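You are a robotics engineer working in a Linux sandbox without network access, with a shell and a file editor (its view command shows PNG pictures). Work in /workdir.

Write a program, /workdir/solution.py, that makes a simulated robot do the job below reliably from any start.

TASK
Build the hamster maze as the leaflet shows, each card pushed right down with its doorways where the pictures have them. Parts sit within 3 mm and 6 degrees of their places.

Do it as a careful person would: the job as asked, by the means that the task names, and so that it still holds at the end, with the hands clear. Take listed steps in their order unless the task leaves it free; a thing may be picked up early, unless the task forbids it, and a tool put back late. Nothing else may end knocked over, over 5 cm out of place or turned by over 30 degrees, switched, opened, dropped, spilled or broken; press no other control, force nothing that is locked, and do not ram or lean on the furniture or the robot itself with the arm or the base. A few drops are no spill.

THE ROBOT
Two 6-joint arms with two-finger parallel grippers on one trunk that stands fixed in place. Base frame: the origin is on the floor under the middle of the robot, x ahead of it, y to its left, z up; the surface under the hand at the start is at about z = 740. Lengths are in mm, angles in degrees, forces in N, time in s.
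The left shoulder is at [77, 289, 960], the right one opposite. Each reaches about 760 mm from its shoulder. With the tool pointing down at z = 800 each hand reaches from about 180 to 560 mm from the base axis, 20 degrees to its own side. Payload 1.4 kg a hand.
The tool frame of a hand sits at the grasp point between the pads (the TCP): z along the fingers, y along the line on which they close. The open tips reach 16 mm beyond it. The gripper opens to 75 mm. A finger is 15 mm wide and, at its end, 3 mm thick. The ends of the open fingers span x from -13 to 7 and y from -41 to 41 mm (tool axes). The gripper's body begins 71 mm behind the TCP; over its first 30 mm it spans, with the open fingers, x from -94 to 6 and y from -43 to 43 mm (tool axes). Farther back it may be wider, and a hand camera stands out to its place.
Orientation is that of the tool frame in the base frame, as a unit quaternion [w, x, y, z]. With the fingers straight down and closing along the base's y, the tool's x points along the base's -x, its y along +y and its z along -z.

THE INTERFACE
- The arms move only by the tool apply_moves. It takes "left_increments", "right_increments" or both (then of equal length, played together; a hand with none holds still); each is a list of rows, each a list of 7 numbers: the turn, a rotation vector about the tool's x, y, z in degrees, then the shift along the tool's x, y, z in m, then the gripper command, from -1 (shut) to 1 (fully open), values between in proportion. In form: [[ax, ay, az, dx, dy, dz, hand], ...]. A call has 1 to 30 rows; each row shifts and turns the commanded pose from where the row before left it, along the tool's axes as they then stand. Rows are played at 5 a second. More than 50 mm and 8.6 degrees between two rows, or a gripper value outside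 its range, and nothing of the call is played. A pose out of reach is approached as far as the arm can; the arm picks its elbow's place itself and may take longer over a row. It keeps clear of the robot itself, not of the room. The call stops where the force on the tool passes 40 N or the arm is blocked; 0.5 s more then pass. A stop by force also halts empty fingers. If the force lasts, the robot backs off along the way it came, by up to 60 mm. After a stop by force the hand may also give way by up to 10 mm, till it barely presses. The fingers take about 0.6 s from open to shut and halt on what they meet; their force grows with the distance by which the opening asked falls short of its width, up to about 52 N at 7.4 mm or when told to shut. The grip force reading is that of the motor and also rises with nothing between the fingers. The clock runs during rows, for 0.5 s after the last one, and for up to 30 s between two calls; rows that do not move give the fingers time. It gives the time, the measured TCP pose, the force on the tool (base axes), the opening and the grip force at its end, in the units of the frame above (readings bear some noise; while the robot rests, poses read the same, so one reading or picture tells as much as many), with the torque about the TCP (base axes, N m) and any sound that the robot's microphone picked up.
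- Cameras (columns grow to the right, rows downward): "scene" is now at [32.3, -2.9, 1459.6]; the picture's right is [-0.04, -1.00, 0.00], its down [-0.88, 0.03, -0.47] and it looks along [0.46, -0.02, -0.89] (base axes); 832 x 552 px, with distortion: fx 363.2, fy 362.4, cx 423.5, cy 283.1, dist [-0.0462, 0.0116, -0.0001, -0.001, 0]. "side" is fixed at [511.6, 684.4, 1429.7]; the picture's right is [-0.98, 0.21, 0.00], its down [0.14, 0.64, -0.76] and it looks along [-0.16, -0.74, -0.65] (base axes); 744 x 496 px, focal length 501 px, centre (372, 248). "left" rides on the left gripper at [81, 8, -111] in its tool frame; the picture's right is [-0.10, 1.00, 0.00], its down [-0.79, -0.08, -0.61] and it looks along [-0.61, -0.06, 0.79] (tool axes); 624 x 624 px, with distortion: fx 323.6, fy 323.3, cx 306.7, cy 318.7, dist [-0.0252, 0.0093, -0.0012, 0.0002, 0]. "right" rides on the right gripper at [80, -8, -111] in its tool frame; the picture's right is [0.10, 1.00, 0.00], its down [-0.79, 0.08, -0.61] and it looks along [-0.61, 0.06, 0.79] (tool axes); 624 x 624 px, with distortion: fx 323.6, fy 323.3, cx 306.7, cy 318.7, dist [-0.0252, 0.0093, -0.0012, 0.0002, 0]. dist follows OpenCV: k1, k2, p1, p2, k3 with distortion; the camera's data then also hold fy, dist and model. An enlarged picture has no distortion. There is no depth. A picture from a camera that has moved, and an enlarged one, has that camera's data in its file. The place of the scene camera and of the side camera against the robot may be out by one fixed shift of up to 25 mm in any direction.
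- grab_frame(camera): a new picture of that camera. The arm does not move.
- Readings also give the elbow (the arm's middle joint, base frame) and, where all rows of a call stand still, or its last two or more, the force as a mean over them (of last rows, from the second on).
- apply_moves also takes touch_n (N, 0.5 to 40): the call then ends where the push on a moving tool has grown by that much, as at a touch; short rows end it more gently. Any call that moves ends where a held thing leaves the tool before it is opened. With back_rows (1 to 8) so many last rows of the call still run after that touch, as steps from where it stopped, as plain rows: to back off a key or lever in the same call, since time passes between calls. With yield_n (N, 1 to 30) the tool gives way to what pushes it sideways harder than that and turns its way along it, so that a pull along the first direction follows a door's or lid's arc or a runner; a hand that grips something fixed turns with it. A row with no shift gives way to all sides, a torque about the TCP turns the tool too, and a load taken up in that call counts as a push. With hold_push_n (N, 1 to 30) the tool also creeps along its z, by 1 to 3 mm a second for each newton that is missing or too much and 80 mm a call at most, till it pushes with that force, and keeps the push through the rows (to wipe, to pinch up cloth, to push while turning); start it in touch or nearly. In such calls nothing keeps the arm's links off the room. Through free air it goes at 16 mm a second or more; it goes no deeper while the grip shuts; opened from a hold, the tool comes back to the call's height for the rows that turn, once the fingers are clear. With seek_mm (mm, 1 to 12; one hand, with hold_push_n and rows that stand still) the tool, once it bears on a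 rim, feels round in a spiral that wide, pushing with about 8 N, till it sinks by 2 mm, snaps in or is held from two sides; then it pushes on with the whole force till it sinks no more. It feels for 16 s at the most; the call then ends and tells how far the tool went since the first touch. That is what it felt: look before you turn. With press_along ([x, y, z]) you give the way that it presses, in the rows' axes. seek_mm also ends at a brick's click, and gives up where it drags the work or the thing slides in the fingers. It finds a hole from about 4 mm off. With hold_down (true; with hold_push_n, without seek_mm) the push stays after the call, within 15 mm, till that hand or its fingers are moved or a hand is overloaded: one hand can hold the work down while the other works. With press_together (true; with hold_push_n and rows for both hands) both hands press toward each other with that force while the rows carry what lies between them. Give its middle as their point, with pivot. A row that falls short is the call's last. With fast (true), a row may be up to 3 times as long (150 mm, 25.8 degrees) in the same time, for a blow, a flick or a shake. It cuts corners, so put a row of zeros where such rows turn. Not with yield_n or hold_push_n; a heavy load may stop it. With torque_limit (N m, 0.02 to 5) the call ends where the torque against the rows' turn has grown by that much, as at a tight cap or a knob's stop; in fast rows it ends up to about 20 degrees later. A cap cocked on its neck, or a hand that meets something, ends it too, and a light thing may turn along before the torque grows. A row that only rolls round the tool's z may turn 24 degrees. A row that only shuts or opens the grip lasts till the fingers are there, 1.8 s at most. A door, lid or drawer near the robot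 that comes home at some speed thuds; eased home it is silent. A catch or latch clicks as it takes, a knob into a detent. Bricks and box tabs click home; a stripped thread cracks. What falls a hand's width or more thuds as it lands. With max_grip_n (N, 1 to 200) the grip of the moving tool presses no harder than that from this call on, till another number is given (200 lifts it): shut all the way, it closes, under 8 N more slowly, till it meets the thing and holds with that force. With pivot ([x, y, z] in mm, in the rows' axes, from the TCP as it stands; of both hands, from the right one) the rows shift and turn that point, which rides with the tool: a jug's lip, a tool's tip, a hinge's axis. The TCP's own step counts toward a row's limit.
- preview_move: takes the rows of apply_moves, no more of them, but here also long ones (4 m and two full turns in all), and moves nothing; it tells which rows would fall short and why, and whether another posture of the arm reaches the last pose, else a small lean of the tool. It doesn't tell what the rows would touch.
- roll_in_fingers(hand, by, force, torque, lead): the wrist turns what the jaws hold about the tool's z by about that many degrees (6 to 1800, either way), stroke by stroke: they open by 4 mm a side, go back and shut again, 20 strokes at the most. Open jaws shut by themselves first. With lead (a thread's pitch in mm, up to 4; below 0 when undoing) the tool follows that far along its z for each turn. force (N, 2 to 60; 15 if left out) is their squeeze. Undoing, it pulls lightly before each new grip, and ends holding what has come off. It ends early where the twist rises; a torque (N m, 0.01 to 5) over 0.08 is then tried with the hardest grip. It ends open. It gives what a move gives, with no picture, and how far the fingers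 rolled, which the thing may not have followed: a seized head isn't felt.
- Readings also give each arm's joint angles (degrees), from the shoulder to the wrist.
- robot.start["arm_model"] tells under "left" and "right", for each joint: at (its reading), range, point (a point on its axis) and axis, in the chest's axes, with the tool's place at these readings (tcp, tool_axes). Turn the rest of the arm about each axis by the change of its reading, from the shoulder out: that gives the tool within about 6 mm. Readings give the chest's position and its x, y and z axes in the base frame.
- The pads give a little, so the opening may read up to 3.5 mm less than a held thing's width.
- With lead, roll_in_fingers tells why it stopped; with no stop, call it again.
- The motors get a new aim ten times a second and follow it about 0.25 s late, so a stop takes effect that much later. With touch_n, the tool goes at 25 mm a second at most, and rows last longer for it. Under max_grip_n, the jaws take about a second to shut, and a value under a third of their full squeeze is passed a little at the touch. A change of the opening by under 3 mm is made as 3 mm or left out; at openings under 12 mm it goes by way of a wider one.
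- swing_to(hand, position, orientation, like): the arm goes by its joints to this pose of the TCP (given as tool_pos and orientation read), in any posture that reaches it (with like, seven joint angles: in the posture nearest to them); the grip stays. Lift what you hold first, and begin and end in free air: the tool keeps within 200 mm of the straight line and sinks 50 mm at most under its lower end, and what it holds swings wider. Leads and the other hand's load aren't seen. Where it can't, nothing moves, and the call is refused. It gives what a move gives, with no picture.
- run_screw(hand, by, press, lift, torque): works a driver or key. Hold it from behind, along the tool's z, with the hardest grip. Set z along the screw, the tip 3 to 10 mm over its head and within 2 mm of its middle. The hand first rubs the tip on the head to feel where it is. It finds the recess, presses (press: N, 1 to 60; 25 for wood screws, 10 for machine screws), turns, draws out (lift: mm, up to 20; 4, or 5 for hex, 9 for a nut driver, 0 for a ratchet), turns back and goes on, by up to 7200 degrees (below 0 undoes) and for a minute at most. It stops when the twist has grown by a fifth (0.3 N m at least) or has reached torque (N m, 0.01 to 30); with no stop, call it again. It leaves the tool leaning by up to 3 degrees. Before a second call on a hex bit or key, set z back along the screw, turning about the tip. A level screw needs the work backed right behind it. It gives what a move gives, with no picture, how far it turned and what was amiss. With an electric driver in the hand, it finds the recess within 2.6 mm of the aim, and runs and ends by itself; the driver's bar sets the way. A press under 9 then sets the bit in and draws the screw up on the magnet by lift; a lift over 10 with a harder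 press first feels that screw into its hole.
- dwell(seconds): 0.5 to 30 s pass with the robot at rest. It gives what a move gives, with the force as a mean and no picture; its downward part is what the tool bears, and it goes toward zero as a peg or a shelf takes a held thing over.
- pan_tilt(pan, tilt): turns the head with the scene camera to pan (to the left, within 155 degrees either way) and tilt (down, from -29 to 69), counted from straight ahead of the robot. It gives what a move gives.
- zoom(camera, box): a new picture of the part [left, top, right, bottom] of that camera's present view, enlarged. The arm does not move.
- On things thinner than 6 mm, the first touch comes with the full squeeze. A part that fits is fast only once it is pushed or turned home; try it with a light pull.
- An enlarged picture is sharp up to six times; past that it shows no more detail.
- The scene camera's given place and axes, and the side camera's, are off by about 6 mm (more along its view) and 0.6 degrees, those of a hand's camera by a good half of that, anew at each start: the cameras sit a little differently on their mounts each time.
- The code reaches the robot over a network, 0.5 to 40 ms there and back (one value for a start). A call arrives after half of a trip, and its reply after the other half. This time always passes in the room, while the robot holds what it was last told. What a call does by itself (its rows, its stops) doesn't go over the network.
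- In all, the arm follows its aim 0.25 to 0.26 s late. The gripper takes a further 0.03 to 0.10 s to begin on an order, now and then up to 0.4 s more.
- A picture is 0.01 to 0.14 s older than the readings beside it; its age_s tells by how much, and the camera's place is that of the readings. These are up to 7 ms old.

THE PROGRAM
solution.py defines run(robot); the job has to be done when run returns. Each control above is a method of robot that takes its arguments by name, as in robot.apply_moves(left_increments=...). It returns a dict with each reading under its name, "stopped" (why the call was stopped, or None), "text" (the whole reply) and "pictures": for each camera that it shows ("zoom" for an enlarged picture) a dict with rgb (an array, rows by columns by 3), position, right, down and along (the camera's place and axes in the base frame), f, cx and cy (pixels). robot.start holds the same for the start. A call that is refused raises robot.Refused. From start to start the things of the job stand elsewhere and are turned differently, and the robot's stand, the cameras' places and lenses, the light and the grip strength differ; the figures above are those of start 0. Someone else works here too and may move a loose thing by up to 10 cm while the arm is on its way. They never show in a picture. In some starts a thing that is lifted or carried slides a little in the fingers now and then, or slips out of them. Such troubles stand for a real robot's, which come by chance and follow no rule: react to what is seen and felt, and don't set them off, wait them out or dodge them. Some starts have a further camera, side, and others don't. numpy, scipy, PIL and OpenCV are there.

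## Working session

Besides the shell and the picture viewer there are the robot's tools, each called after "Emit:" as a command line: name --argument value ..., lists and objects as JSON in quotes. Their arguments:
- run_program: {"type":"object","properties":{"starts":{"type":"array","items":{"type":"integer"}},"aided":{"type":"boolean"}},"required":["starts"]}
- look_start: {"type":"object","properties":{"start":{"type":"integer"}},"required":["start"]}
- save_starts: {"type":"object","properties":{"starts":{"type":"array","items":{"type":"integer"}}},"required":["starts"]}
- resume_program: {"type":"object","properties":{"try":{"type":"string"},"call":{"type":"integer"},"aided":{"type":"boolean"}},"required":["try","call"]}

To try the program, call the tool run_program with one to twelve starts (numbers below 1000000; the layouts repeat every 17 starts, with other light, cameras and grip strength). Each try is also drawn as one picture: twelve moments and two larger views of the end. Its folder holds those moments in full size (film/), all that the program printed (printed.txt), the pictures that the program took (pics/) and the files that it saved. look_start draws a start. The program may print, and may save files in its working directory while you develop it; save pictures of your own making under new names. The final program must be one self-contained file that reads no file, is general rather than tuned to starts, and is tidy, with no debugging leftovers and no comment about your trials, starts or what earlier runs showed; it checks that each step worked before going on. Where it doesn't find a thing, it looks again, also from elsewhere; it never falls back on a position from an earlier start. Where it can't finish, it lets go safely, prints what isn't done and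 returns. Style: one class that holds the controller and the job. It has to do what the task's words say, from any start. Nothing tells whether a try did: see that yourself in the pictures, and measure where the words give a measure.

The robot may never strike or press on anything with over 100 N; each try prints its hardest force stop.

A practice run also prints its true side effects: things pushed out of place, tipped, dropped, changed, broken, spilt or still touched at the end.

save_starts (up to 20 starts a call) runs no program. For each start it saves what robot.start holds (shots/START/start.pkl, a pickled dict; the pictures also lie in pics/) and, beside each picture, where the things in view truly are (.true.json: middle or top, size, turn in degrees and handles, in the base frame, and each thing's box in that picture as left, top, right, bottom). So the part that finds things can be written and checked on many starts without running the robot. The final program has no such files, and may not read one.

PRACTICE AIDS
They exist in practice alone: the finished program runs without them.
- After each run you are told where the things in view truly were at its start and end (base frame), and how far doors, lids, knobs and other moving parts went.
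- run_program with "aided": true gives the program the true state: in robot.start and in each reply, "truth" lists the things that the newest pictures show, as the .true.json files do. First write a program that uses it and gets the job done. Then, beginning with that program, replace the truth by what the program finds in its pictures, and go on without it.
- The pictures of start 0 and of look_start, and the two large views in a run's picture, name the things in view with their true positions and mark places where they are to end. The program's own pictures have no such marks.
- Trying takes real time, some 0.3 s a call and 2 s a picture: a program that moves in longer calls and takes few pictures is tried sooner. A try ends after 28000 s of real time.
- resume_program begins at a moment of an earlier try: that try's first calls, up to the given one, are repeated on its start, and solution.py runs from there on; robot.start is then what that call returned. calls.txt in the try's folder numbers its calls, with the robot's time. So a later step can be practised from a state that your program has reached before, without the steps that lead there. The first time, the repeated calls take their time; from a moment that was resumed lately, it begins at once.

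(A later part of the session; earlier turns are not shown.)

```bash
cd /workdir && sed -n 830,1230p solution.py
```

```text
               joints=None, aim=None, width=75.0, grip=1.0, mount=None, seen_at=np.zeros(6), held=None, hold=None,
               shunned=[])


def weight_torques(joints):
    """Torque of the arm's own weight on each joint, in N m."""
    angles = np.radians(np.moveaxis(joints, -1, 0))
    fore, pitch = angles[1] + angles[2], angles[1] + angles[2] + angles[3]
    wrist = (1.05 + 0.52 * np.sin(angles[4])) * np.sin(pitch)
    elbow = 4.95 * np.sin(fore) - 1.44 * np.cos(fore) + wrist
    sway = -0.52 * np.cos(angles[4]) * np.cos(pitch)
    return np.stack([0 * fore, 8.5 * np.sin(angles[1]) + elbow, elbow, wrist, sway, 0 * fore], -1)


def joint_errors(arm, joints, errors):
    return errors[6:12] + errors[12:18] * weight_torques(joints) + errors[18:24] * arm.slack


def arm_mount(arm, errors):
    shoulder = shift(60, 300 * SIDES[arm.hand], 960)
    return arm.base @ shoulder @ nudge(errors[:6]) @ inv(shoulder)


def tool_at(arm, joints=None, errors=None):
    """True pose of the tool in the kit's frame, by default as the arm stands."""
    joints, errors = arm.joints if joints is None else joints, arm.errors if errors is None else errors
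    return arm_mount(arm, errors) @ forward(arm.hand, joints + joint_errors(arm, joints, errors)) @ nudge(errors[24:])


def joints_for(arm, tools):
    """Joint readings that bring the tool to true poses, and the leeway there (mm; a degree counts as 2)."""
    true, reach = inverse(arm.hand, inv(arm_mount(arm, arm.errors)) @ tools @ inv(nudge(arm.errors[24:])))
    joints = true - joint_errors(arm, true - joint_errors(arm, true, arm.errors), arm.errors)
    limits = np.minimum(np.minimum(joints, true) - JOINT_LOW, JOINT_HIGH - np.maximum(joints, true)).min(-1)
    return joints, np.min([reach, spare_reach(joints[..., 2]), 2 * limits], 0)


def body_room(arm, joints, width):
    """How far a hand keeps from the robot's platform and from its own shoulder, both as read and in truth."""
    both = np.array([joints, joints + joint_errors(arm, joints, arm.errors)])
    points = carried(forward(arm.hand, both), hand_corners(width))
    column = [(60, 300 * SIDES[arm.hand], z) for z in (872, 1000)]
    platform, shoulder = (np.linalg.norm(points - points.clip(*box), axis=-1) for box in (PLATFORM, column))
    return np.minimum(platform, shoulder - 68).min((0, -1))


def shunning(arm, joints):
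    """What it costs to go again to about a posture that has led to a setback."""
    return sum(8 * np.exp(-np.square(joints - other).sum(-1) / 20**2) for other in arm.shunned)


def dipped(arm, joints, point, z):
    """Joint angles with the shoulder alone turned so that a point of the tool comes to a height."""
    for _ in range(2):
        here, there = ((tool_at(arm, joints + [0, k, 0, 0, 0, 0]) @ point)[2, 3] for k in (0, 1))
        joints = joints + [0, (z - here) / (there - here), 0, 0, 0, 0]
    return joints


def foresee(arm):
    """Let the local rest fade with the way gone since the last look; gives slopes and doubt of the tool's pose."""
    kept = 0.9 * np.exp(-size(arm.joints - arm.seen_at) / 15)
    fade = np.r_[np.ones(24), [kept] * 6]
    arm.errors, arm.seen_at = arm.errors * fade, arm.joints
    arm.covariance = arm.covariance * np.outer(fade, fade) + np.diag((1 - fade**2) * ERROR_DOUBT**2)
    slopes = slopes_of(lambda errors: tool_at(arm, errors=errors), arm.errors)
    return slopes @ arm.covariance @ slopes.T


def learn(arm, tool, doubt):
    """Kalman step of an arm's errors toward a tool pose that a picture has shown."""
    errors = arm.errors
    for _ in range(2):
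        slopes = slopes_of(lambda values: tool_at(arm, errors=values), errors)
        miss = gap(tool_at(arm, errors=errors), tool) + slopes @ (errors - arm.errors)
        gain = arm.covariance @ slopes.T @ np.linalg.inv(slopes @ arm.covariance @ slopes.T + np.diag(doubt**2))
        errors = arm.errors + gain @ miss
    arm.errors, arm.covariance = errors, arm.covariance - gain @ slopes @ arm.covariance

# ---------------------------------------------------------------- the parts, in the leaflet's order
# A part has its pose, its goal, the turns that leave it looking the same (twins), its feet, the height over
# its goal at which it meets its seat (rim), the share of that under which it stands safely (footing), and
# the miss along its x and y that the seat takes (slack).
# A loose part also has the ways in which it can rest, and those in which it may be set down on the way (stands).

FINGERTIP = np.array([1.0, 0, 16])
MOVE_COST = 6.0
TIGHT, BARRED = 7.0, 100.0
SKEW = np.array([3, 1.5, 8, 5, 11])
TIP_CORNERS = np.array([(6.0, 0, 15), (-4, 0, 15)])
HOVER = 6.0
GENTLE = 9.0
PATIENCE = 14
SIGHT_LINE = np.linspace((4, 0, 0), (81, 0, -111), 40)
STOPS = [(0, 0, FLOOR), (-42, 10, FLOOR), (30, 25, FLOOR), (-70, 330, 0), (0, 335, 0), (-110, -200, 0), (-110, -300, 0)]


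def grasp_at(frame, lean, reach, width, cost):
    """A grasp: the tool's pose in the part's frame, closing along a frame's y with the tips so far past its origin."""
    return Bag(tool=frame @ spin(1, lean) @ DOWN @ shift(z=reach) @ pose(-FINGERTIP), width=width, cost=cost)


def top_grasps(height, places, depths, yaw=0, width=4, cost=0):
    """Grasps on the top of a card: by its faces, or turned by a yaw."""
    return [grasp_at(shift(x, 0, height - depth) @ spin(2, yaw + flip), lean, 0, width,
                     cost + abs(x) / 30 + (max(depths) - depth) / 6)
            for flip in (0, 180) for x in places for depth in depths for lean in range(-50, 56, 5)]


def ring_grasps(frame, reaches, width, cost):
    """Whole rings of 36 grasps round a frame's y."""
    return [grasp_at(frame, lean, reach, width, cost + (max(reaches) - reach) / 4)
            for reach in reaches for lean in range(0, 360, 10)]


def new_part(name, body, start, goal, half, rim, slack, grasps, **more):
    top = corners_of(body)[..., 2].max()
    feet = np.array([(x * half[0], y * half[1], 0) for x in (-1, 1) for y in (-1, 1)])
    if start is not None:
        palms = carried(np.array([grasp.tool for grasp in grasps]), palm_points())
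        grasps = [grasp for grasp, palm in zip(grasps, palms) if distances(palm, body).min() > 5]
    usual = dict(twins=np.eye(4)[None], squeeze=200, skin=body.points[::2], entry=np.zeros(3),
                 middle=corners_of(body).mean((0, 1)), core=body.points[body.points[:, 2] > top - 25][::3],
                 seating=[1, 0.4, 3, 0.6, 1.5, 0.2], swivel=0.5, footing=0.8, home_rim=RACK_TOP, round=False)
    return Bag(name=name, shape=body, pose=start, goal=goal, feet=feet, rim=rim, slack=np.array(slack), grasps=grasps,
               top=top, rise=max(45, rim + 20), home=start, loose=start is None, known=start is not None, done=False,
               patience=PATIENCE, **{**usual, **more})


def loose_part(name, body, goal, half, slack, grasps, middle, rests, stands, twin_step, **more):
    return new_part(name, body, None, goal, half, 3.55, slack, grasps, middle=np.array(middle, float),
                    rests=[rest @ inv(pose(middle)) for rest in rests], stands=stands,
                    twins=np.array([spin(2, angle) for angle in range(0, 360, twin_step)]), **more)


def cup():
    def rings(profile, count):
        return np.array([start for radius, z in profile for start, _ in circle(0, 0, radius, z, count)])

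    grasps = [grasp for z in (11, 15) for grasp in ring_grasps(shift(z=z), (0, 4, 8), 30.5, 0)]
    grasps += ring_grasps(shift(z=11) @ spin(0, 90), (-7.5, -5, 0), 22, 3)
    stands = [np.eye(4), spin(0, 180)] + [spin(2, yaw) @ spin(0, 88) for yaw in range(0, 360, 15)]
    rests = stands + [spin(2, yaw) @ spin(0, roll) for roll in (12, 45, 135) for yaw in range(0, 360, 15)]
    skin = rings([(13.6, 0), (14.8, 1.5), (15, 8), (15.25, 14.5), (15.5, 21), (14.2, 22)], 16)
    core = rings(itertools.product((6, 12), (4, 11, 19)), 8)
    return loose_part("purple cup", cup_shape(), shift(*RING, FLOOR), (0, 0), (2.5, 2.5), grasps, (0, 0, 11), rests, stands,
                      15, skin=skin, core=core, paint=cup_purple, rarely_upturned=0.12, span=190, squeeze=GENTLE, round=True)


def hurdle(name, y):
    grasps = [grasp for x in (0, -8, 8, -16, 16) for grasp in ring_grasps(shift(x, 0, 9), (-2, 1, 4), 12, x * x / 120)]
    grasps += ring_grasps(shift(z=9) @ spin(2, 90), (-2, 1, 4), 44, 0.5)
    grasps += [grasp for x in (0, -16, 16) for roll in (90, -90)
               for grasp in ring_grasps(shift(x, 0, 9) @ spin(0, roll), (1, 3), 18, 0.5 + x * x / 120)]
    rests = [spin(2, yaw) @ spin(1, pitch) @ spin(0, roll)
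             for pitch, rolls in ((0, (0, 45, 90, 135, 180)), (22, (0, 90, -90, 180)), (45, (0, 90, -90, 180)), (90, (0,)))
             for roll in rolls for yaw in range(0, 180 if pitch == roll % 180 == 0 else 360, 12)]
    stands = [spin(2, yaw) @ spin(0, roll) for roll in (0, 90, -90, 180) for yaw in range(0, 180, 15)]
    profile = (5, 0), (6, 1.5), (6, 8.5), (6, 15.5), (4, 18)
    skin = np.array([(x, s * out, z) for x in np.linspace(-22, 22, 15) for s in (1, -1) for out, z in profile])
    core = np.array(list(itertools.product(np.linspace(-19, 19, 9), (-3.5, 3.5), (3, 9, 15))))
    return loose_part(name, hurdle_shape(), shift(0, y, FLOOR) @ spin(2, 90), (22, 5), (0.8, 1.7), grasps, (0, 0, 9), rests,
                      stands, 180, skin=skin, core=core, paint=hurdle_paint, rarely_upturned=0, span=95, squeeze=20)


def flag(start, goal):
    """The flag turns freely on its pole, so it is taken only where the fingers keep well clear of its pennant."""
    pennant = np.array([(x, 0, z) for x in range(4, 40) for z in range(86, 113, 2) if abs(z - 99) <= (40 - x) * 13 / 36])
    grasps = []
    for yaw, z, lean in itertools.product(range(-60, 61, 5), (66, 70, 78), range(-60, 1, 5)):
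        grasp = grasp_at(spin(2, yaw) @ shift(z=z), lean, 1, 8, abs(z - 70) / 20)
        x, y, along = apply(inv(grasp.tool), pennant).T
        back = np.interp(along, FINGER[::-1, 0], FINGER[::-1, 1]) + 0.7
        clear = np.maximum(0.75 * (back - x), along - 15)[np.abs(y) > 2.8].min(initial=5)
        grasp.cost += 1.5 * max(0, 5 - clear)
        grasps += [grasp] * bool(clear > 2.5)
    return new_part("flag", flag_shape(), start, goal, (0, 0), 27.5, (1.5, 1.5), grasps, seating=[1, 1, 3, 2, 2, 8], swivel=6,
                    footing=0.5, home_rim=HOLDER_TOP)


def kit_parts():
    across, parts = spin(2, -90), [cup(), hurdle("right hurdle", -93), hurdle("left hurdle", 93)]
    for name, y, x, doors in (("blue", 190, -31, (-93, 31, 93)), ("yellow", 252, 31, (-93, -31, 93))):
        parts.append(new_part(name + " card", card_shape(121, 56, doors, top_slits=(-62, 0, 62)), shift(15, y),
                              shift(x, 0, FLOOR) @ across, (121, 2), 56, (1, 2), top_grasps(56, range(-60, 61, 15), (16, 22))))
    for name, y, seat, doors in (("pink", -232, 62, (-62, 62)), ("white", -284, 0, (0, 62)), ("orange", -180, -62, (-62,))):
        parts.append(new_part(name + " card", card_shape(90, 56, doors, low_slits=(-31, 31)), shift(35, y),
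                              shift(0, seat, FLOOR), (90, 2), 56, (1, 2), top_grasps(56, range(-56, 57, 7), (12, 16, 20))))
    for name, x, side in (("green", 75, -1), ("red", 0, 1)):
        parts.append(new_part(name + " gate", card_shape(24, 76), shift(x, -345) @ across,
                              shift(side * 98.5, -side * 93, FLOOR) @ across, (24, 2), 56, (1.5, 2),
                              top_grasps(76, range(-12, 13, 6), (12, 16)) + top_grasps(76, (0,), (13, 16), 90, 48, 20),
                              entry=np.array([2.0 * side, 0, 0]), footing=0.65))
    return parts + [flag(shift(100, 345) @ across, shift(*SOCKET, FLOOR) @ across)]


def hand_points(width):
    return np.vstack([finger_points(width), palm_points()])


def tool_costs(arm, relief, tools, openings, rise):
    """Cost of a hand at each tool pose, with the fingers so wide and room to rise; from BARRED up it can't be there."""
    openings = np.broadcast_to(openings, tools.shape[:-2])
    costs = np.full(openings.shape, np.inf)
    live = (tools[..., 2, 2] < -0.3) & (np.abs(tools[..., 2, 1]) < 0.36)
    joints = np.zeros((2, *openings.shape, 6))
    joints[:, live], leeway = joints_for(arm, np.array([tools[live], shift(z=rise) @ tools[live]]))
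    costs[live] = np.where(leeway.min(0) > 7, 40 / leeway.min(0).clip(7) + shunning(arm, joints[0, live]), np.inf)
    costs[live] += 5 * (1 + tools[live][:, 2, 2])
    live = np.isfinite(costs)
    costs[live] += 2.5 * (headroom(relief, carried(tools[live], SIGHT_LINE), 1).min(-1) < 0)
    costs[live] += 6 * np.maximum(0, 0.5 - tools[live][:, 2, :3] @ unit(SIGHT_LINE[-1]))
    for opening in np.unique(openings[live]):
        places, skin = np.argwhere(live & (openings == opening)), hand_points(opening)
        for k in range(0, len(places), 2000):
            chosen = places[k:k + 2000]
            room = body_room(arm, joints[(slice(2), *chosen.T)], opening).min(0)
            costs[tuple(chosen.T)] += np.where(room > 3, np.maximum(0, 20 - room) / 5, np.inf)
            chosen = chosen[room > 3]
            points = carried(tools[tuple(chosen.T)], skin)
            for wide, high, cost in ((8, 2.5, 0.5), (5, 2, 1.2), (3, 1.5, 3), (2, 1.2, 5), (1, 1, 8), (0, 0.5, BARRED)):
                close = headroom(relief, points, wide).min(-1) < high
                chosen, points = chosen[close], points[close]
                costs[tuple(chosen.T)] += cost
            costs[tuple(chosen.T)] += 4 * (headroom(relief, points, 2) < 0.5).sum(-1)
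    return costs


def grasp_costs(arm, relief, frames, grasps, gape, rise):
    """Cost of each grasp on a part at each pose, with the fingers so much wider than the part."""
    tools = np.asarray(frames)[..., None, :, :] @ np.array([grasp.tool for grasp in grasps])
    return tool_costs(arm, relief, tools, np.array([grasp.width for grasp in grasps]) + gape, rise)


def skewed(part, tools, widths, skews):
    """Grasps that are shifted along their x and z and turned about their three axes at the fingertips.

    Gives the tools, centred on what then lies between the fingers, the span of that, and the cost of a poor grip.
    """
    moves = spin(0, skews[:, 2]) @ spin(1, skews[:, 3]) @ spin(2, skews[:, 4])
    moves[:, :3, 3] = FINGERTIP - moves[:, :3, :3] @ FINGERTIP + np.insert(skews[:, :2], 1, 0, axis=1)
    faces = carried(np.linalg.inv(tools), part.skin)[..., 1] / (widths[:, None] / 2 - 1)
    tools = tools @ moves
    x, y, z = np.moveaxis(carried(np.linalg.inv(tools), part.skin), -1, 0)
    depth = np.min([16 - z, 7 - x, x - np.interp(z, FINGER[::-1, 0], FINGER[::-1, 1])], 0)
    bite = np.min([np.where(side * faces > 1, depth, 0).max(1) for side in (1, -1)], 0)
    low, high = np.where(depth > -1.5, y, 0).min(1), np.where(depth > -1.5, y, 0).max(1)
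    tools[:, :3, 3] += tools[:, :3, 1] * (low + high)[:, None] / 2
    costs = 4 * np.maximum(0, 4.5 - bite)**2 + np.abs(skews[:, 2]) * (0.1 + widths / 90) + np.abs(skews[:, 4]) / 5
    return tools, np.ceil(high - low), np.where((bite > 2) & (np.abs(skews) < 2.5 * SKEW).all(1), costs, np.inf)


def standing(part, rotation, spot):
    """Pose of a part that is turned so and stands on a spot."""
    return pose(spot - apply(rotation, part.middle) * [1, 1, 0] - [0, 0, apply(rotation, part.skin)[:, 2].min()]) @ rotation


def misses(feet, frame, goal):
    """How far a part's feet are at a pose from where a goal has them, in the goal's axes."""
    return apply(inv(goal) @ frame, feet) - feet


def least(values):
    return np.unravel_index(values.argmin(), values.shape)


def seat_costs(arm, part, relief, grasps):
    return 1.3 * grasp_costs(arm, relief, part.goal @ part.twins, grasps, 2, part.rise - 8)


def stopovers(arms, part, relief):
    """Poses in which a loose part can be set down, the cost from each to its goal, and that of each arm's grasps."""
    stops = np.array([standing(part, rotation, spot) for spot in STOPS for rotation in part.stands])
    stops = stops[headroom(relief, carried(stops, part.skin), 14).min(1) > -0.5]
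    there = np.array([np.vstack([grasp_costs(arm, relief, some[:, None] @ part.twins, part.grasps, 9, 25).min(1)
                                 for some in np.array_split(stops, 12)]) for arm in arms])
    rings = there.reshape(*there.shape[:2], -1, 36)
    tipped = np.min([np.roll(rings, k, -1) + k * k for k in range(-2, 3)], 0).reshape(there.shape)
    onward = direct = np.array([seat_costs(arm, part, relief, part.grasps).min(0) for arm in arms])
    for _ in range(4):
        costs = (there + [grasp.cost for grasp in part.grasps] + onward[:, None]).min((0, 2)) + MOVE_COST
        onward = np.minimum(direct, (tipped + costs[:, None]).min(1))
    return stops, costs, onward


def tight_pick(arm, part, relief, onward):
    """The cheapest skewed grasp on a part in a tight spot: drawn at random, and narrowed round by round."""
    chance = np.random.default_rng(part.patience)
    tools = part.twins[:, None] @ np.array([grasp.tool for grasp in part.grasps])
    upward, leeway = (part.pose @ tools)[..., 2, :3], joints_for(arm, part.pose @ tools)[1]
    kinds = np.argwhere((upward[..., 2] < -0.5) & (np.abs(upward[..., 1]) < 0.36) & (leeway > -25) & (onward < BARRED))
    skews, best = np.zeros((len(kinds), 5)), Bag(cost=np.inf)
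    for share, count in ((1, 30000), (0.5, 6000), (0.4, 4000), (0.25, 3000), (0.15, 3000), (0.1, 2000)):
        if len(kinds):
            drawn = chance.integers(len(kinds), size=count)
            kinds, skews = kinds[drawn], skews[drawn] + share * SKEW * chance.normal(size=(count, 5))
            widths = np.array([grasp.width for grasp in part.grasps])[kinds[:, 1]]
            batches = zip(*(np.array_split(values, 10) for values in (tools[tuple(kinds.T)], widths, skews)))
            chosen, spans, costs = map(np.concatenate, zip(*(skewed(part, *batch) for batch in batches)))
            live = np.isfinite(costs)
            costs[live] += onward[kinds[live, 1]] + tool_costs(arm, relief, part.pose @ chosen[live], spans[live] + 5, 25)
            order = np.argsort(costs)[:np.isfinite(costs).sum()]
            order = order[np.sort(np.unique(kinds[order], axis=0, return_index=True)[1])][:round(10 + 40 * share)]
            kinds, skews = kinds[order], skews[order]
            if len(order) and costs[order[0]] < best.cost:
                twin, grasp = part.twins[kinds[0, 0]], part.grasps[kinds[0, 1]]
                best = Bag(cost=costs[order[0]], arm=arm, twin=twin, grasp=grasp, tool=inv(twin) @ chosen[order[0]],
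                           span=spans[order[0]])
    return best


def best_pick(arms, part, relief):
    """The arm and grasp that begin the cheapest chain of moves to a part's goal."""
    first = np.array([grasp_costs(arm, relief, part.pose @ part.twins, part.grasps, 5, 25) for arm in arms])
    onward = np.array([seat_costs(arm, part, relief, part.grasps).min(0) for arm in arms])
    if part.loose and (first + onward[:, None]).min() > min(first.min(), TIGHT) + MOVE_COST + 2:
        onward = stopovers(arms, part, relief)[2]
    onward = onward + [grasp.cost for grasp in part.grasps]
    a, twin, g = least(first + onward[:, None])
    grasp = part.grasps[g]
    moves = [Bag(cost=first[a, twin, g] + onward[a, g], arm=arms[a], twin=part.twins[twin], grasp=grasp, tool=grasp.tool,
                 span=grasp.width)]
    if part.loose and first[a, twin, g] > TIGHT:
        moves += [tight_pick(arm, part, relief, costs) for arm, costs in zip(arms, onward)]
    return min(moves, key=lambda move: move.cost)


def best_place(arms, arm, relief, seat):
    """Where to put the part in a hand, as it is held: at its goal, or else at a stop, tipped a little if need be."""
    part, grasp = arm.held, Bag(tool=inv(arm.hold), width=arm.width + 1)
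    costs = seat_costs(arm, part, relief, [Bag(tool=shift(z=1) @ grasp.tool, width=grasp.width)])[:, 0] + (0 if seat else np.inf)
    places = [Bag(cost=costs.min(), pose=part.goal @ part.twins[costs.argmin()], rest=None)]
    if part.loose and costs.min() > MOVE_COST + 4:
        stops, onward, _ = stopovers(arms, part, relief)
        frames, middle = stops[:, None] @ part.twins, pose(apply(arm.hold, part.middle))
        for angle in range(-20, 21, 10):
            tipped = grasp.tool @ middle @ spin(1, angle) @ inv(middle)
            costs = grasp_costs(arm, relief, frames, [Bag(tool=tipped, width=grasp.width)], 9, 25)[..., 0] + onward[:, None]
            rest = frames[least(costs)]
            frame = rest @ tipped @ arm.hold
            lift = apply(rest, part.skin)[:, 2].min() - apply(frame, part.skin)[:, 2].min()
            places.append(Bag(cost=costs.min() + angle**2 / 100, pose=shift(z=lift) @ frame, rest=rest))
    return min(places, key=lambda place: place.cost)


def refit_hold(views, part, hold):
    """How a carried part now sits in the fingers, from its hand's picture and perhaps one from the side."""
    tool, closely = views[0].tool, len(views) > 1
    hanging = tool @ pose(FINGERTIP * (not part.loose)) @ spin(1, np.degrees(np.arctan2(-tool[2, 0], -tool[2, 2])))
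    body = moved(inv(hanging) @ tool @ hold, part.shape)
    sideways = closely and len(in_sight(views[1], body, hanging)[0]) > 15
    firm = [1, 0.3, 1, 0.5, 1, part.swivel] if sideways else [0.05, 0.3, 1.5 if part.loose else 0.05, 0.4, 0.05, 0.4]
    slack = [3 if sideways else 0.3, 0.3, 4, 0.4, 6, part.swivel]
    still, starts = fit_edges(views, body, hanging, firm, (5, 4, 3, 2, 2)), [hanging]
    if closely and still.share < 0.8:
        starts += [hanging @ shift(x, 0, z) @ spin(1, pitch)
                   for x in ((-6, 0, 6) if sideways else (0,)) for z in (-3, 3, 10) for pitch in (-6, 0, 6)]
    slid = max((fit_edges(views, body, start, slack, (14, 10, 6, 4, 3, 2, 2)) for start in starts), key=lambda fit: fit.share)
    apart = np.abs(np.subtract(*(project(views[-1], apply(fit.pose, body.points)) for fit in (slid, still)))).max()
    has_slid = slid.share > still.share + (0.05 if closely else 0.15) and apart > 2.5 and slid.count > max(25, still.count + 5)
    if has_slid or still.share > 0.5:
        return inv(tool) @ (slid if has_slid else still).pose @ inv(hanging) @ tool @ hold
    return hold


def widest_gape(relief, tool, width, least_one):
    """The widest opening beyond a width at which the fingers keep clear of all, up to 22 mm."""
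    def room(gape, wide):
        return headroom(relief, apply(tool, hand_points(width + gape)), wide).min()

    return max([least_one] + [gape for gape in (6, 9, 12, 16, 22) if room(gape, 3) >= min(0.5, room(0, 0))])

# ---------------------------------------------------------------- the job


class MazeBuilder:
    """Moves the arms, looks through the cameras and builds the maze part by part."""

    class Setback(Exception):
        """A step that did not work."""

    def __init__(self, robot):
        self.robot, self.troubles = robot, (self.Setback, robot.Refused)
        self.arms = [new_arm(hand) for hand in SIDES]
        self.parts = kit_parts()
        self.maze, self.board, self.room = maze_shape(), board_shape(), shape()
        self.head_error, self.ruled_out, self.latest = np.eye(4), [], None
        for arm in self.arms:
            arm.joints = arm.aim = reading_joints(robot.start, arm.hand)
            arm.width = robot.start[arm.hand + "_gripper_width"]

    # ------------------------------------------------------------ moving

    def note(self, arm, reply, path=()):
        """Take in the readings after a path; the joints trail their motors by the gears' play."""
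        motors = reading_joints(reply, arm.hand)
        for joints in [*(motors + step - path[-1] for step in path), motors]:
            arm.joints = np.clip(arm.joints, joints - PLAY, joints + PLAY)
        arm.slack, arm.width = (arm.joints - motors) / PLAY, reply[arm.hand + "_gripper_width"]

    def swing(self, arm, aim):
```

```bash
cd /workdir && sed -n 1230,1620p solution.py
```

```text
    def swing(self, arm, aim):
        """Set the joints' aim outright, which sheds the drift of the rows; gives the reply, or None if refused."""
        tool = forward(arm.hand, aim)
        try:
            reply = self.robot.swing_to(hand=arm.hand, position=tool[:3, 3].tolist(), like=np.insert(aim, 2, 0).tolist(),
                                        orientation=np.roll(Rotation.from_matrix(tool[:3, :3]).as_quat(), 1).tolist())
        except self.robot.Refused:
            return None
        arm.aim = aim
        return reply

    def send(self, arm, aims, **options):
        """Play joint aims as rows, or a single one as a swing; gives the reply and whether all were played."""
        aims = np.clip(aims, np.maximum(JOINT_LOW + 1, [-180, -180, STRAIGHTEST - 1.5, -180, -180, -180]), JOINT_HIGH - 1)
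        reply = self.swing(arm, aims[0]) if len(aims) == 1 else None
        if reply and not reply["stopped"]:
            return reply, True
        rows, last = [], forward(arm.hand, arm.aim)
        for aim in aims:
            whole = gap(last, forward(arm.hand, aim))
            count = int(max(size(whole[:3]) / 42, size(whole[3:]) / 7.5)) + 1
            for joints in np.linspace(arm.aim, aim, count + 1)[1:]:
                step, last = gap(last, forward(arm.hand, joints)), forward(arm.hand, joints)
                rows.append([*step[3:], *step[:3] / 1000, arm.grip])
            arm.aim = aim
        for k in range(0, len(rows), 30):
            if not (reply and reply["stopped"]):
                reply = self.robot.apply_moves(**{arm.hand + "_increments": np.array(rows[k:k + 30]).tolist()}, **options)
            if reply["stopped"] or "as far as the arm can" in reply["text"]:
                arm.aim = reading_joints(reply, arm.hand)
                return self.swing(arm, arm.aim) or reply, False
        return reply, True

    def play(self, arm, path, free=True, insist=0.0):
        """Follow a path of joint angles, with each aim leading by its joint's friction, and wait till the joints rest.

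        What lies beyond the arm's reach is drawn toward the shoulder. In free air the friction is learnt anew;
        insist is how much more of its lead a joint that lags may keep.
        """
        start = last = arm.joints
        path = [joints + max(0, min(STRAIGHTEST, start[2]) - joints[2]) * FOLDING for joints in path]
        lag = np.clip(arm.aim - start, arm.friction[0] - insist, arm.friction[1] + insist)
        low, high, aims = np.minimum(arm.friction[0], lag), np.maximum(arm.friction[1], lag), []
        lag = np.where((np.array(path) == start).all(0), 0, lag)
        for joints in path:
            lag, last = np.clip(lag + (8 if len(path) > 1 else 80) * (joints - last), low, high), joints
            aims.append(joints + lag)
        whole = self.send(arm, aims)[1]
        self.note(arm, self.robot.dwell(seconds=0.5), path)
        if arm.held and arm.width < arm.held_width - 2:
            part, frame, arm.held = arm.held, tool_at(arm) @ arm.hold, None
            part.pose, part.known = shift(z=-frame[2, 3]) @ frame, False
            raise self.Setback("the " + part.name + " has slipped out of the fingers")
        whole = whole and not (free and len(path) > 1 and tool_at(arm)[2, 3] > tool_at(arm, path[-1])[2, 3] + BLOCKED)
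        if free and whole:
            run = path[-1] - [start, *path][-min(3, len(path)) - 1]
            for row, sign in enumerate((-1, 1)):
                went = (sign * run > (0.3 if len(path) > 1 else 0.02)) & ((sign * (arm.joints - start) > 0.25) | (len(path) == 1))
                found = sign * np.clip(sign * (arm.aim - arm.joints), 0.3 * FRICTION, 2 * FRICTION)
                arm.friction[row] += 0.35 * went * (found - arm.friction[row])
        return whole

    def set_grip(self, arm, width, **options):
        arm.grip = float(np.clip(width / 37.5 - 1, -1, 1))
        self.note(arm, self.send(arm, [arm.aim] * 3, **options)[0])

    def stroke(self, arm, target, step=5.0, **options):
        """Go straight up or down to a tool pose, joining the upright line through it where that is within reach."""
        above = tool_at(arm)[2, 3] - target[2, 3]
        heights = np.linspace(above, 0, int(abs(above) / step) + 2)[1:]
        path, leeway = joints_for(arm, np.array([shift(z=z) @ target for z in heights]))
        return self.play(arm, path[np.argmax(leeway > 5):], **options)

    def descend(self, arm, target, allowed, step=5.0):
        """Come over a tool pose as exactly as is allowed, and go down to it through free air."""
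        over = shift(z=tool_at(arm)[2, 3] - target[2, 3]) @ target
        if joints_for(arm, over)[1] > 5:
            self.settle(arm, over, pose(FINGERTIP), allowed)
        if not any(self.stroke(arm, target, step) for _ in range(2)):
            raise self.Setback("the " + arm.hand + " hand has met something on its way down")

    def things(self, without=None):
        """All that stands on and about the board, other than the maze."""
        return joined([self.room] + [moved(part.pose, part.shape) for part in self.parts
                                     if part.pose is not None and part is not without])

    def scenery(self, without=None):
        return solid(joined([self.maze, self.board, self.things(without)]))

    def hand_skin(self, arm):
        """Points on a hand and on what it holds, in the tool's frame."""
        return np.vstack([hand_points(arm.width)] + ([apply(arm.hold, arm.held.skin)] if arm.held else []))

    def lifted(self, arm, joints, rise):
        """Joint angles that hold the tool higher, drawn toward the shoulder as far as the reach demands."""
        tool = tool_at(arm, joints)
        inward = unit((arm_mount(arm, arm.errors) @ [60, 300 * SIDES[arm.hand], 0, 1] - tool[:, 3])[:2])
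        options, leeway = joints_for(arm, np.array([shift(*inward * k, rise) @ tool for k in range(0, 121, 10)]))
        return options[np.argmax(leeway > 8)] if rise and leeway.max() > 8 else joints - [0, rise / 7, 0, 0, 0, 0]

    def route(self, arm, goal):
        """A path to joint angles that keeps the hand and its load over everything, or the best there is."""
        relief = relief_of(self.scenery())
        skin = self.hand_skin(arm)
        routes = []
        for first, second in sorted(itertools.product((0, 30, 70, 120), repeat=2), key=sum):
            stops = [arm.joints, self.lifted(arm, arm.joints, first), self.lifted(arm, goal, second), goal]
            path = [joints for a, b in chain(stops) if size(b - a) > 0.01
                    for joints in np.linspace(a, b, int(size((b - a) * [8, 8, 7, 5, 5, 4]) / 10) + 2)[1:]]
            points = carried(np.array([tool_at(arm, joints) for joints in [arm.joints, *path, goal]]), skin)
            away = np.minimum(*(np.linalg.norm(points - end, axis=-1) for end in (points[0], points[-1])))
            room = np.select([away < 25, away < 50], [headroom(relief, points, wide) for wide in (0, 5)],
                             headroom(relief, points, 12))
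            shortfall = max(0, (np.minimum(14, away / 4) - room)[away > 8].max(initial=0))
            tight = body_room(arm, np.array([arm.joints, *path, goal]), arm.width)
            shortfall += max(0, min(15, tight[0], tight[-1]) - tight.min()) / 2
            routes.append((shortfall, len(routes), path or [goal]))
            if not shortfall:
                break
        shortfall, _, path = min(routes)
        if shortfall > 10:
            raise self.Setback("there is no free way for the " + arm.hand + " hand")
        return path

    def travel(self, arm, goal):
        """Go to joint angles; an arm that is stopped twice tries from a pose in the open."""
        for stop in (goal, goal, POISED, goal):
            path = self.route(arm, stop)
            if self.play(arm, path[1:-3:2] + path[-3:]) and stop is goal:
                return
        raise self.Setback("the " + arm.hand + " arm is blocked")

    def other(self, arm):
        return self.arms[arm is self.arms[0]]

    def park(self, arm):
        if size(arm.joints - PARKED) > 6:
            self.travel(arm, PARKED)

    def approach(self, arm, target, rise):
        """Go to a safe height over a tool pose, with the other arm out of the way."""
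        self.park(self.other(arm))
        self.latest = arm, joints_for(arm, target)[0]
        room = headroom(relief_of(self.scenery()), apply(target, self.hand_skin(arm)), 15).min()
        self.travel(arm, self.lifted(*self.latest, np.clip(15 - room, rise, 95)))

    def settle(self, arm, target, point, allowed, dip=False, rounds=6):
        """Bring a point of the tool to where a tool pose has it, by the few joints that pay their scatter.

        allowed is the miss that counts as one: shifts and turns in the axes of the point's frame. With dip,
        a miss along the arc of the shoulder counts only by its height.
        """
        for _ in range(rounds):
            slopes, weights = slopes_of(lambda joints: tool_at(arm, joints) @ point, arm.joints), np.eye(6)
            if dip:
                weights[:, 2] = np.where(np.arange(6) == 2, 1, -slopes[:, 1] / slopes[2, 1])
            weights /= allowed[:, None]
            slopes, miss = weights @ slopes, weights @ gap(tool_at(arm) @ point, target @ point)
            choices = []
            for used in map(np.array, itertools.product((False, True), repeat=6)):
                step = used * np.linalg.solve((slopes * used).T @ (slopes * used) + 0.01 * np.eye(6), (slopes * used).T @ miss)
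                choices.append((size(miss - slopes @ step)**2 + 0.7 * size(slopes * SCATTER * used)**2, tuple(step)))
            cost, step = min(choices)
            if cost > size(miss)**2 - 0.5 or not self.play(arm, [arm.joints + step], insist=4):
                return

    # ------------------------------------------------------------ seeing

    def picture(self, camera, box=None):
        if box is None:
            return make_view(self.robot.grab_frame(camera=camera)["pictures"][camera])
        return make_view(self.robot.zoom(camera=camera, box=[int(edge) for edge in box])["pictures"]["zoom"])

    def enlarged(self, camera, view, point, span):
        """An enlarged picture of so many mm of a view round a point."""
        whole = np.array(view.rgb.shape[1::-1])
        half = whole / 2 * np.clip(span * scale_at(view, point) / whole[1], 1 / 6, 1)
        centre = np.clip(project(view, point), half, whole - half)
        closer = self.picture(camera, np.round([*centre - half, *centre + half]))
        closer.camera, closer.screen = view.camera @ inv(view.given) @ closer.camera, view.screen
        return closer

    def robot_shape(self, without=None):
        """The arms, hands and platform in the kit's frame."""
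        bodies = [moved(self.arms[0].base, shape([PLATFORM]))]
        for arm in self.arms:
            if arm is not without:
                true = arm.joints + joint_errors(arm, arm.joints, arm.errors)
                bodies.append(moved(arm_mount(arm, arm.errors), arm_shape(arm.hand, true)))
                bodies.append(moved(tool_at(arm), hand_shape(arm.width)))
        return joined(bodies)

    def loads(self):
        return joined([moved(tool_at(arm) @ arm.hold, arm.held.shape) for arm in self.arms if arm.held])

    def find_mount(self, arm):
        """Where the hand's camera sits, from the outline of the open fingers against different backgrounds."""
        self.set_grip(arm, 75)
        views = [make_view(self.robot.start["pictures"][arm.hand])]
        given = inv(reading_pose(self.robot.start, arm.hand)) @ views[0].camera
        outline, spread = moved(inv(given), finger_outline(arm.width)), np.array([2, 2, 5, 0.3, 0.3, 0.3])
        trials = [shift(*offset) for offset in itertools.product(range(-9, 10), range(-9, 10), range(-20, 21, 2))]
        for posture in (POISED, PARKED, POISED + [25, 0, 0, 0, 0, 0]):
            self.play(arm, list(np.linspace(arm.joints, posture, 14)[1:]))
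            views = [self.picture(arm.hand), views[0]]
            for view in views:
                view.camera = np.eye(4)
            starts = [search(view, outline, np.eye(4), trials, spread, 3, enough=0.93, count=12).pose for view in views]
            fit = max((fit_edges(views, outline, start, spread, [4, 3, 2, 2]) for start in starts), key=lambda fit: fit.share)
            if fit.share > 0.82:
                arm.mount = given @ inv(fit.pose)
                return
        raise self.Setback("the " + arm.hand + " camera does not show the fingers")

    def find_kit(self):
        """Find the board and the leaflet with the head's camera."""
        for arm in self.arms:
            arm.base = np.eye(4)
        kit = joined([self.maze, self.board] + [moved(part.pose, part.shape) for part in self.parts if not part.loose])
        for pan, tilt in ((3, 58), (20, 52), (-15, 52), (3, 68), (45, 50), (-45, 50)):
            self.robot.pan_tilt(pan=pan, tilt=tilt)
            self.robot.dwell(seconds=0.5)
            view = self.picture("scene")
            view.screen = self.robot_shape()
            fit = max((fit_edges([view], kit, shift(z=z) @ start, [20, 20, 15, 1, 1, 2], [12, 8, 6, 4, 3, 2, 2])
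                       for z in (0, 15) for start in board_poses(view, 757)), key=lambda fit: fit.share)
            if fit.share > 0.6 and fit.count > 300:
                break
        else:
            raise self.Setback("the kit is not to be seen")
        level = pose(fit.pose[:3, 3]) @ spin(2, heading(fit.pose))
        for arm in self.arms:
            arm.base = inv(level)
        self.head_error = level @ inv(fit.pose)
        view.camera, view.screen = inv(fit.pose) @ view.camera, joined([self.robot_shape(), kit])
        trials = [shift(x, y, TABLE) @ spin(2, angle)
                  for x in range(150, 300, 8) for y in range(-200, 201, 8) for angle in range(-18, 19, 3)]
        leaflet = search(view, leaflet_shape(), shift(200, 0, TABLE), trials, np.array([8, 8, 0.3, 0.1, 0.1, 2]), 4, enough=0.85)
        stands = [leaflet.pose] if leaflet.share > 0.55 else [shift(165, y, TABLE) for y in (-200, 200)]
        self.room = solid(joined([moved(frame, leaflet_shape()) for frame in stands]))

    def overview(self, pan, tilt):
        """A picture from the head, with the camera's place corrected by the kit's edges."""
        self.robot.pan_tilt(pan=pan, tilt=tilt)
        self.robot.dwell(seconds=0.5)
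        view = self.picture("scene")
        view.camera, view.screen = self.arms[0].base @ self.head_error @ view.given, joined([self.robot_shape(), self.loads()])
        fit = fit_edges([view], self.landmarks(), np.eye(4), [6, 6, 6, 0.7, 0.7, 0.7], [6, 4, 3, 2, 2])
        if fit.share > 0.6:
            view.camera = inv(fit.pose) @ view.camera
        return view

    def look(self, arm):
        """A picture from a hand, with the camera's place corrected by the kit's edges; the arm's model learns from it."""
        covariance = foresee(arm)
        tool, view = tool_at(arm), self.picture(arm.hand)
        view.camera = tool @ arm.mount
        view.screen = joined([moved(tool, hand_shape(arm.width)), self.robot_shape(arm), self.loads()])
        fit = fit_kit(view, self.landmarks(), tool, covariance)
        found = inv(fit.pose) @ tool
        if fit.share > 0.58 and fit.count > 80 or fit.share > 0.72 and fit.count > 45:
            learn(arm, found, np.repeat([0.1 + 2 * fit.doubt[:3].max(), 0.03 + 2 * fit.doubt[3:].max()], 3))
            view.camera = found @ arm.mount
        view.tool = view.camera @ inv(arm.mount)
        return view

    def look_at(self, arm, part):
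        """A hand's picture of a part, with all else as its screen."""
        view = self.look(arm)
        view.screen = joined([moved(view.tool, hand_shape(arm.width)), self.scenery(part)])
        return view

    def landmarks(self):
        """What a camera steers by: all that stands still, with the edges of what stands exactly."""
        return joined([self.maze, self.board, self.room] + [
            moved(part.pose, solid(part.shape) if part.loose or part.done else part.shape)
            for part in self.parts if part.pose is not None])

    def survey(self):
        """Give a first pose to the loose parts that have none, from enlarged pictures of the head."""
        missing = [part for part in self.parts if part.loose and part.pose is None]
        scores = {part.name: 0.5 for part in missing}
        for arm in self.arms:
            self.park(arm)
        for pan, tilt in ((3, 58), (35, 55), (-30, 55)):
            view = self.overview(pan, tilt)
            for y, x in itertools.product((260, -260), (-110, 130)):
                if min(scores.values()) > 0.8:
                    return
                tile = self.enlarged("scene", view, (x, y, 0), 370)
                for part in missing:
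                    scenery = self.scenery(part)
                    tile.screen = joined([self.robot_shape(), scenery])
                    for point in sightings(tile, part, self.things(part), (-260, -520), (270, 520), 5):
                        if scores[part.name] < 0.8 and all(size((point - other)[:2]) > 20 for other in self.ruled_out):
                            for fit in locate(tile, part, point, relief_of(scenery))[:1]:
                                if fit.score > scores[part.name]:
                                    part.pose, scores[part.name] = fit.pose, fit.score

    def viewpoint(self, part, avoid):
        """The arm and the tool pose that show a part best, from another side than the poses to avoid.

        A part in its seat is seen from low down, which tells its height.
        """
        point, scenery = apply(part.pose, part.middle if part.loose else (0, 0, part.top)), self.scenery(part)
        tools = np.array([pose(point) @ spin(2, yaw) @ spin(1, lean) @ DOWN @ shift(z=-far)
                          for yaw in range(0, 360, 20) for lean in (-45, -30, -15, 0, 15) for far in (80, 120)])
        tools = tools[headroom(relief_of(scenery), carried(tools, hand_points(75)), 15).min(1) > 15]
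        options = [(np.inf, None, None)]
        for arm in self.arms:
            for tool, joints, leeway in zip(tools, *joints_for(arm, tools)):
                if leeway > 10 and body_room(arm, joints, 75) > 20:
                    camera = tool @ arm.mount
                    eye = camera[:3, 3]
                    cost = 12 * hidden(eye, apply(part.pose, part.core), scenery).mean() + size(eye - point) / 40
                    cost += 4 * unit(eye) @ camera[:3, 2] + 40 / leeway + abs(joints[5]) / 60 + 3 * tool[2, 2]
                    cost += shunning(arm, joints) + (0 if part.loose else 8 * unit(eye - point)[2])
                    options.append((cost + sum(6 * max(0, tool[:3, 0] @ other[:3, 0]) for other in avoid), arm, tool))
        return min(options, key=lambda option: option[0])[1:]

    def examine(self, arm, part):
        """An enlarged picture of a loose part at or near its last place, and the poses that it may have there."""
        view, point = self.look_at(arm, part), apply(part.pose, part.middle)
        spots = sightings(view, part, self.things(part), np.round(point[:2] - 120), np.round(point[:2] + 120), 3)
        for spot in [point] + sorted((spot for spot in spots if size(spot - point) > 12), key=lambda spot: size(spot - point)):
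            closer = self.enlarged(arm.hand, view, spot, part.span)
            fits = locate(closer, part, spot, relief_of(self.scenery(part)))
            if fits and fits[0].score > 0.6 and fits[0].cover > 0.2:
                return closer, fits
        return view, []

    def study(self, part):
        """Look at a loose part from side after side, until one pose fits clearly best; tells whether it is there."""
        tried, views = [], []
        for attempt in range(3):
            arm, tool = self.viewpoint(part, tried)
            if not arm or attempt == 2 and not views:
                break
            tried.append(tool)
            self.approach(arm, tool, 0)
            self.set_grip(arm, 75)
            view, fits = self.examine(arm, part)
            if fits:
                scores = np.array([fit.score + sum(refine(other, part, fit.pose, 1.5).score for other in views) for fit in fits])
                views.append(view)
                part.pose = fits[scores.argmax()].pose
                if (scores > scores.max() - 0.12).sum() == 1:
                    break
        return bool(views)

    def find_standing(self, part):
        """Look for a card or the flag in its rack and in its seat, from two sides; tells whether it is in either."""
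        slides = [shift(x) for x in (range(-96, 97, 8) if part.feet.max() > 30 else (0,))]
        jams = [shift(z=z) @ spin(1, pitch) for z in range(0, 50, 6) for pitch in (0, -4.5, 4.5, -9, 9)]
        angles = range(-180, 180, 15) if part.swivel > 1 else (0,)
        turns = [spin(2, angle) @ spin(0, tilt) for angle in angles for tilt in RACK_TILTS]
        spread = np.array([4, 0.5, 3, 2, 1, 2 * part.swivel])
        for frame, moves in ((part.home, slides), (part.goal, jams)):
            part.pose, tried = frame, [frame, frame @ spin(2, 180)]
            for _ in range(2):
                arm, tool = self.viewpoint(part, tried)
                if arm:
                    tried.append(tool)
                    self.approach(arm, tool, 0)
                    trials = [frame @ move @ turned for move in moves for turned in turns]
                    fit = search(self.look_at(arm, part), part.shape, frame, trials, spread, 4)
                    if fit.share > 0.65 and not fit.blind:
                        part.pose = fit.pose
                        return True
        part.pose = None
        return False

    def find(self, part):
        """Make sure of where a part is, and of how a loose one lies."""
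        if not part.loose:
            part.known = self.find_standing(part)
            if part.known:
                return
        for _ in range(4 * part.loose):
            if part.pose is None:
                self.survey()
            if part.pose is None:
                break
            if self.study(part):
                part.known, self.ruled_out = True, []
                return
            self.ruled_out.append(apply(part.pose, part.middle))
            part.pose = None
        raise self.Setback("the " + part.name + " is not to be found")

    def follow(self, arm, part):
```

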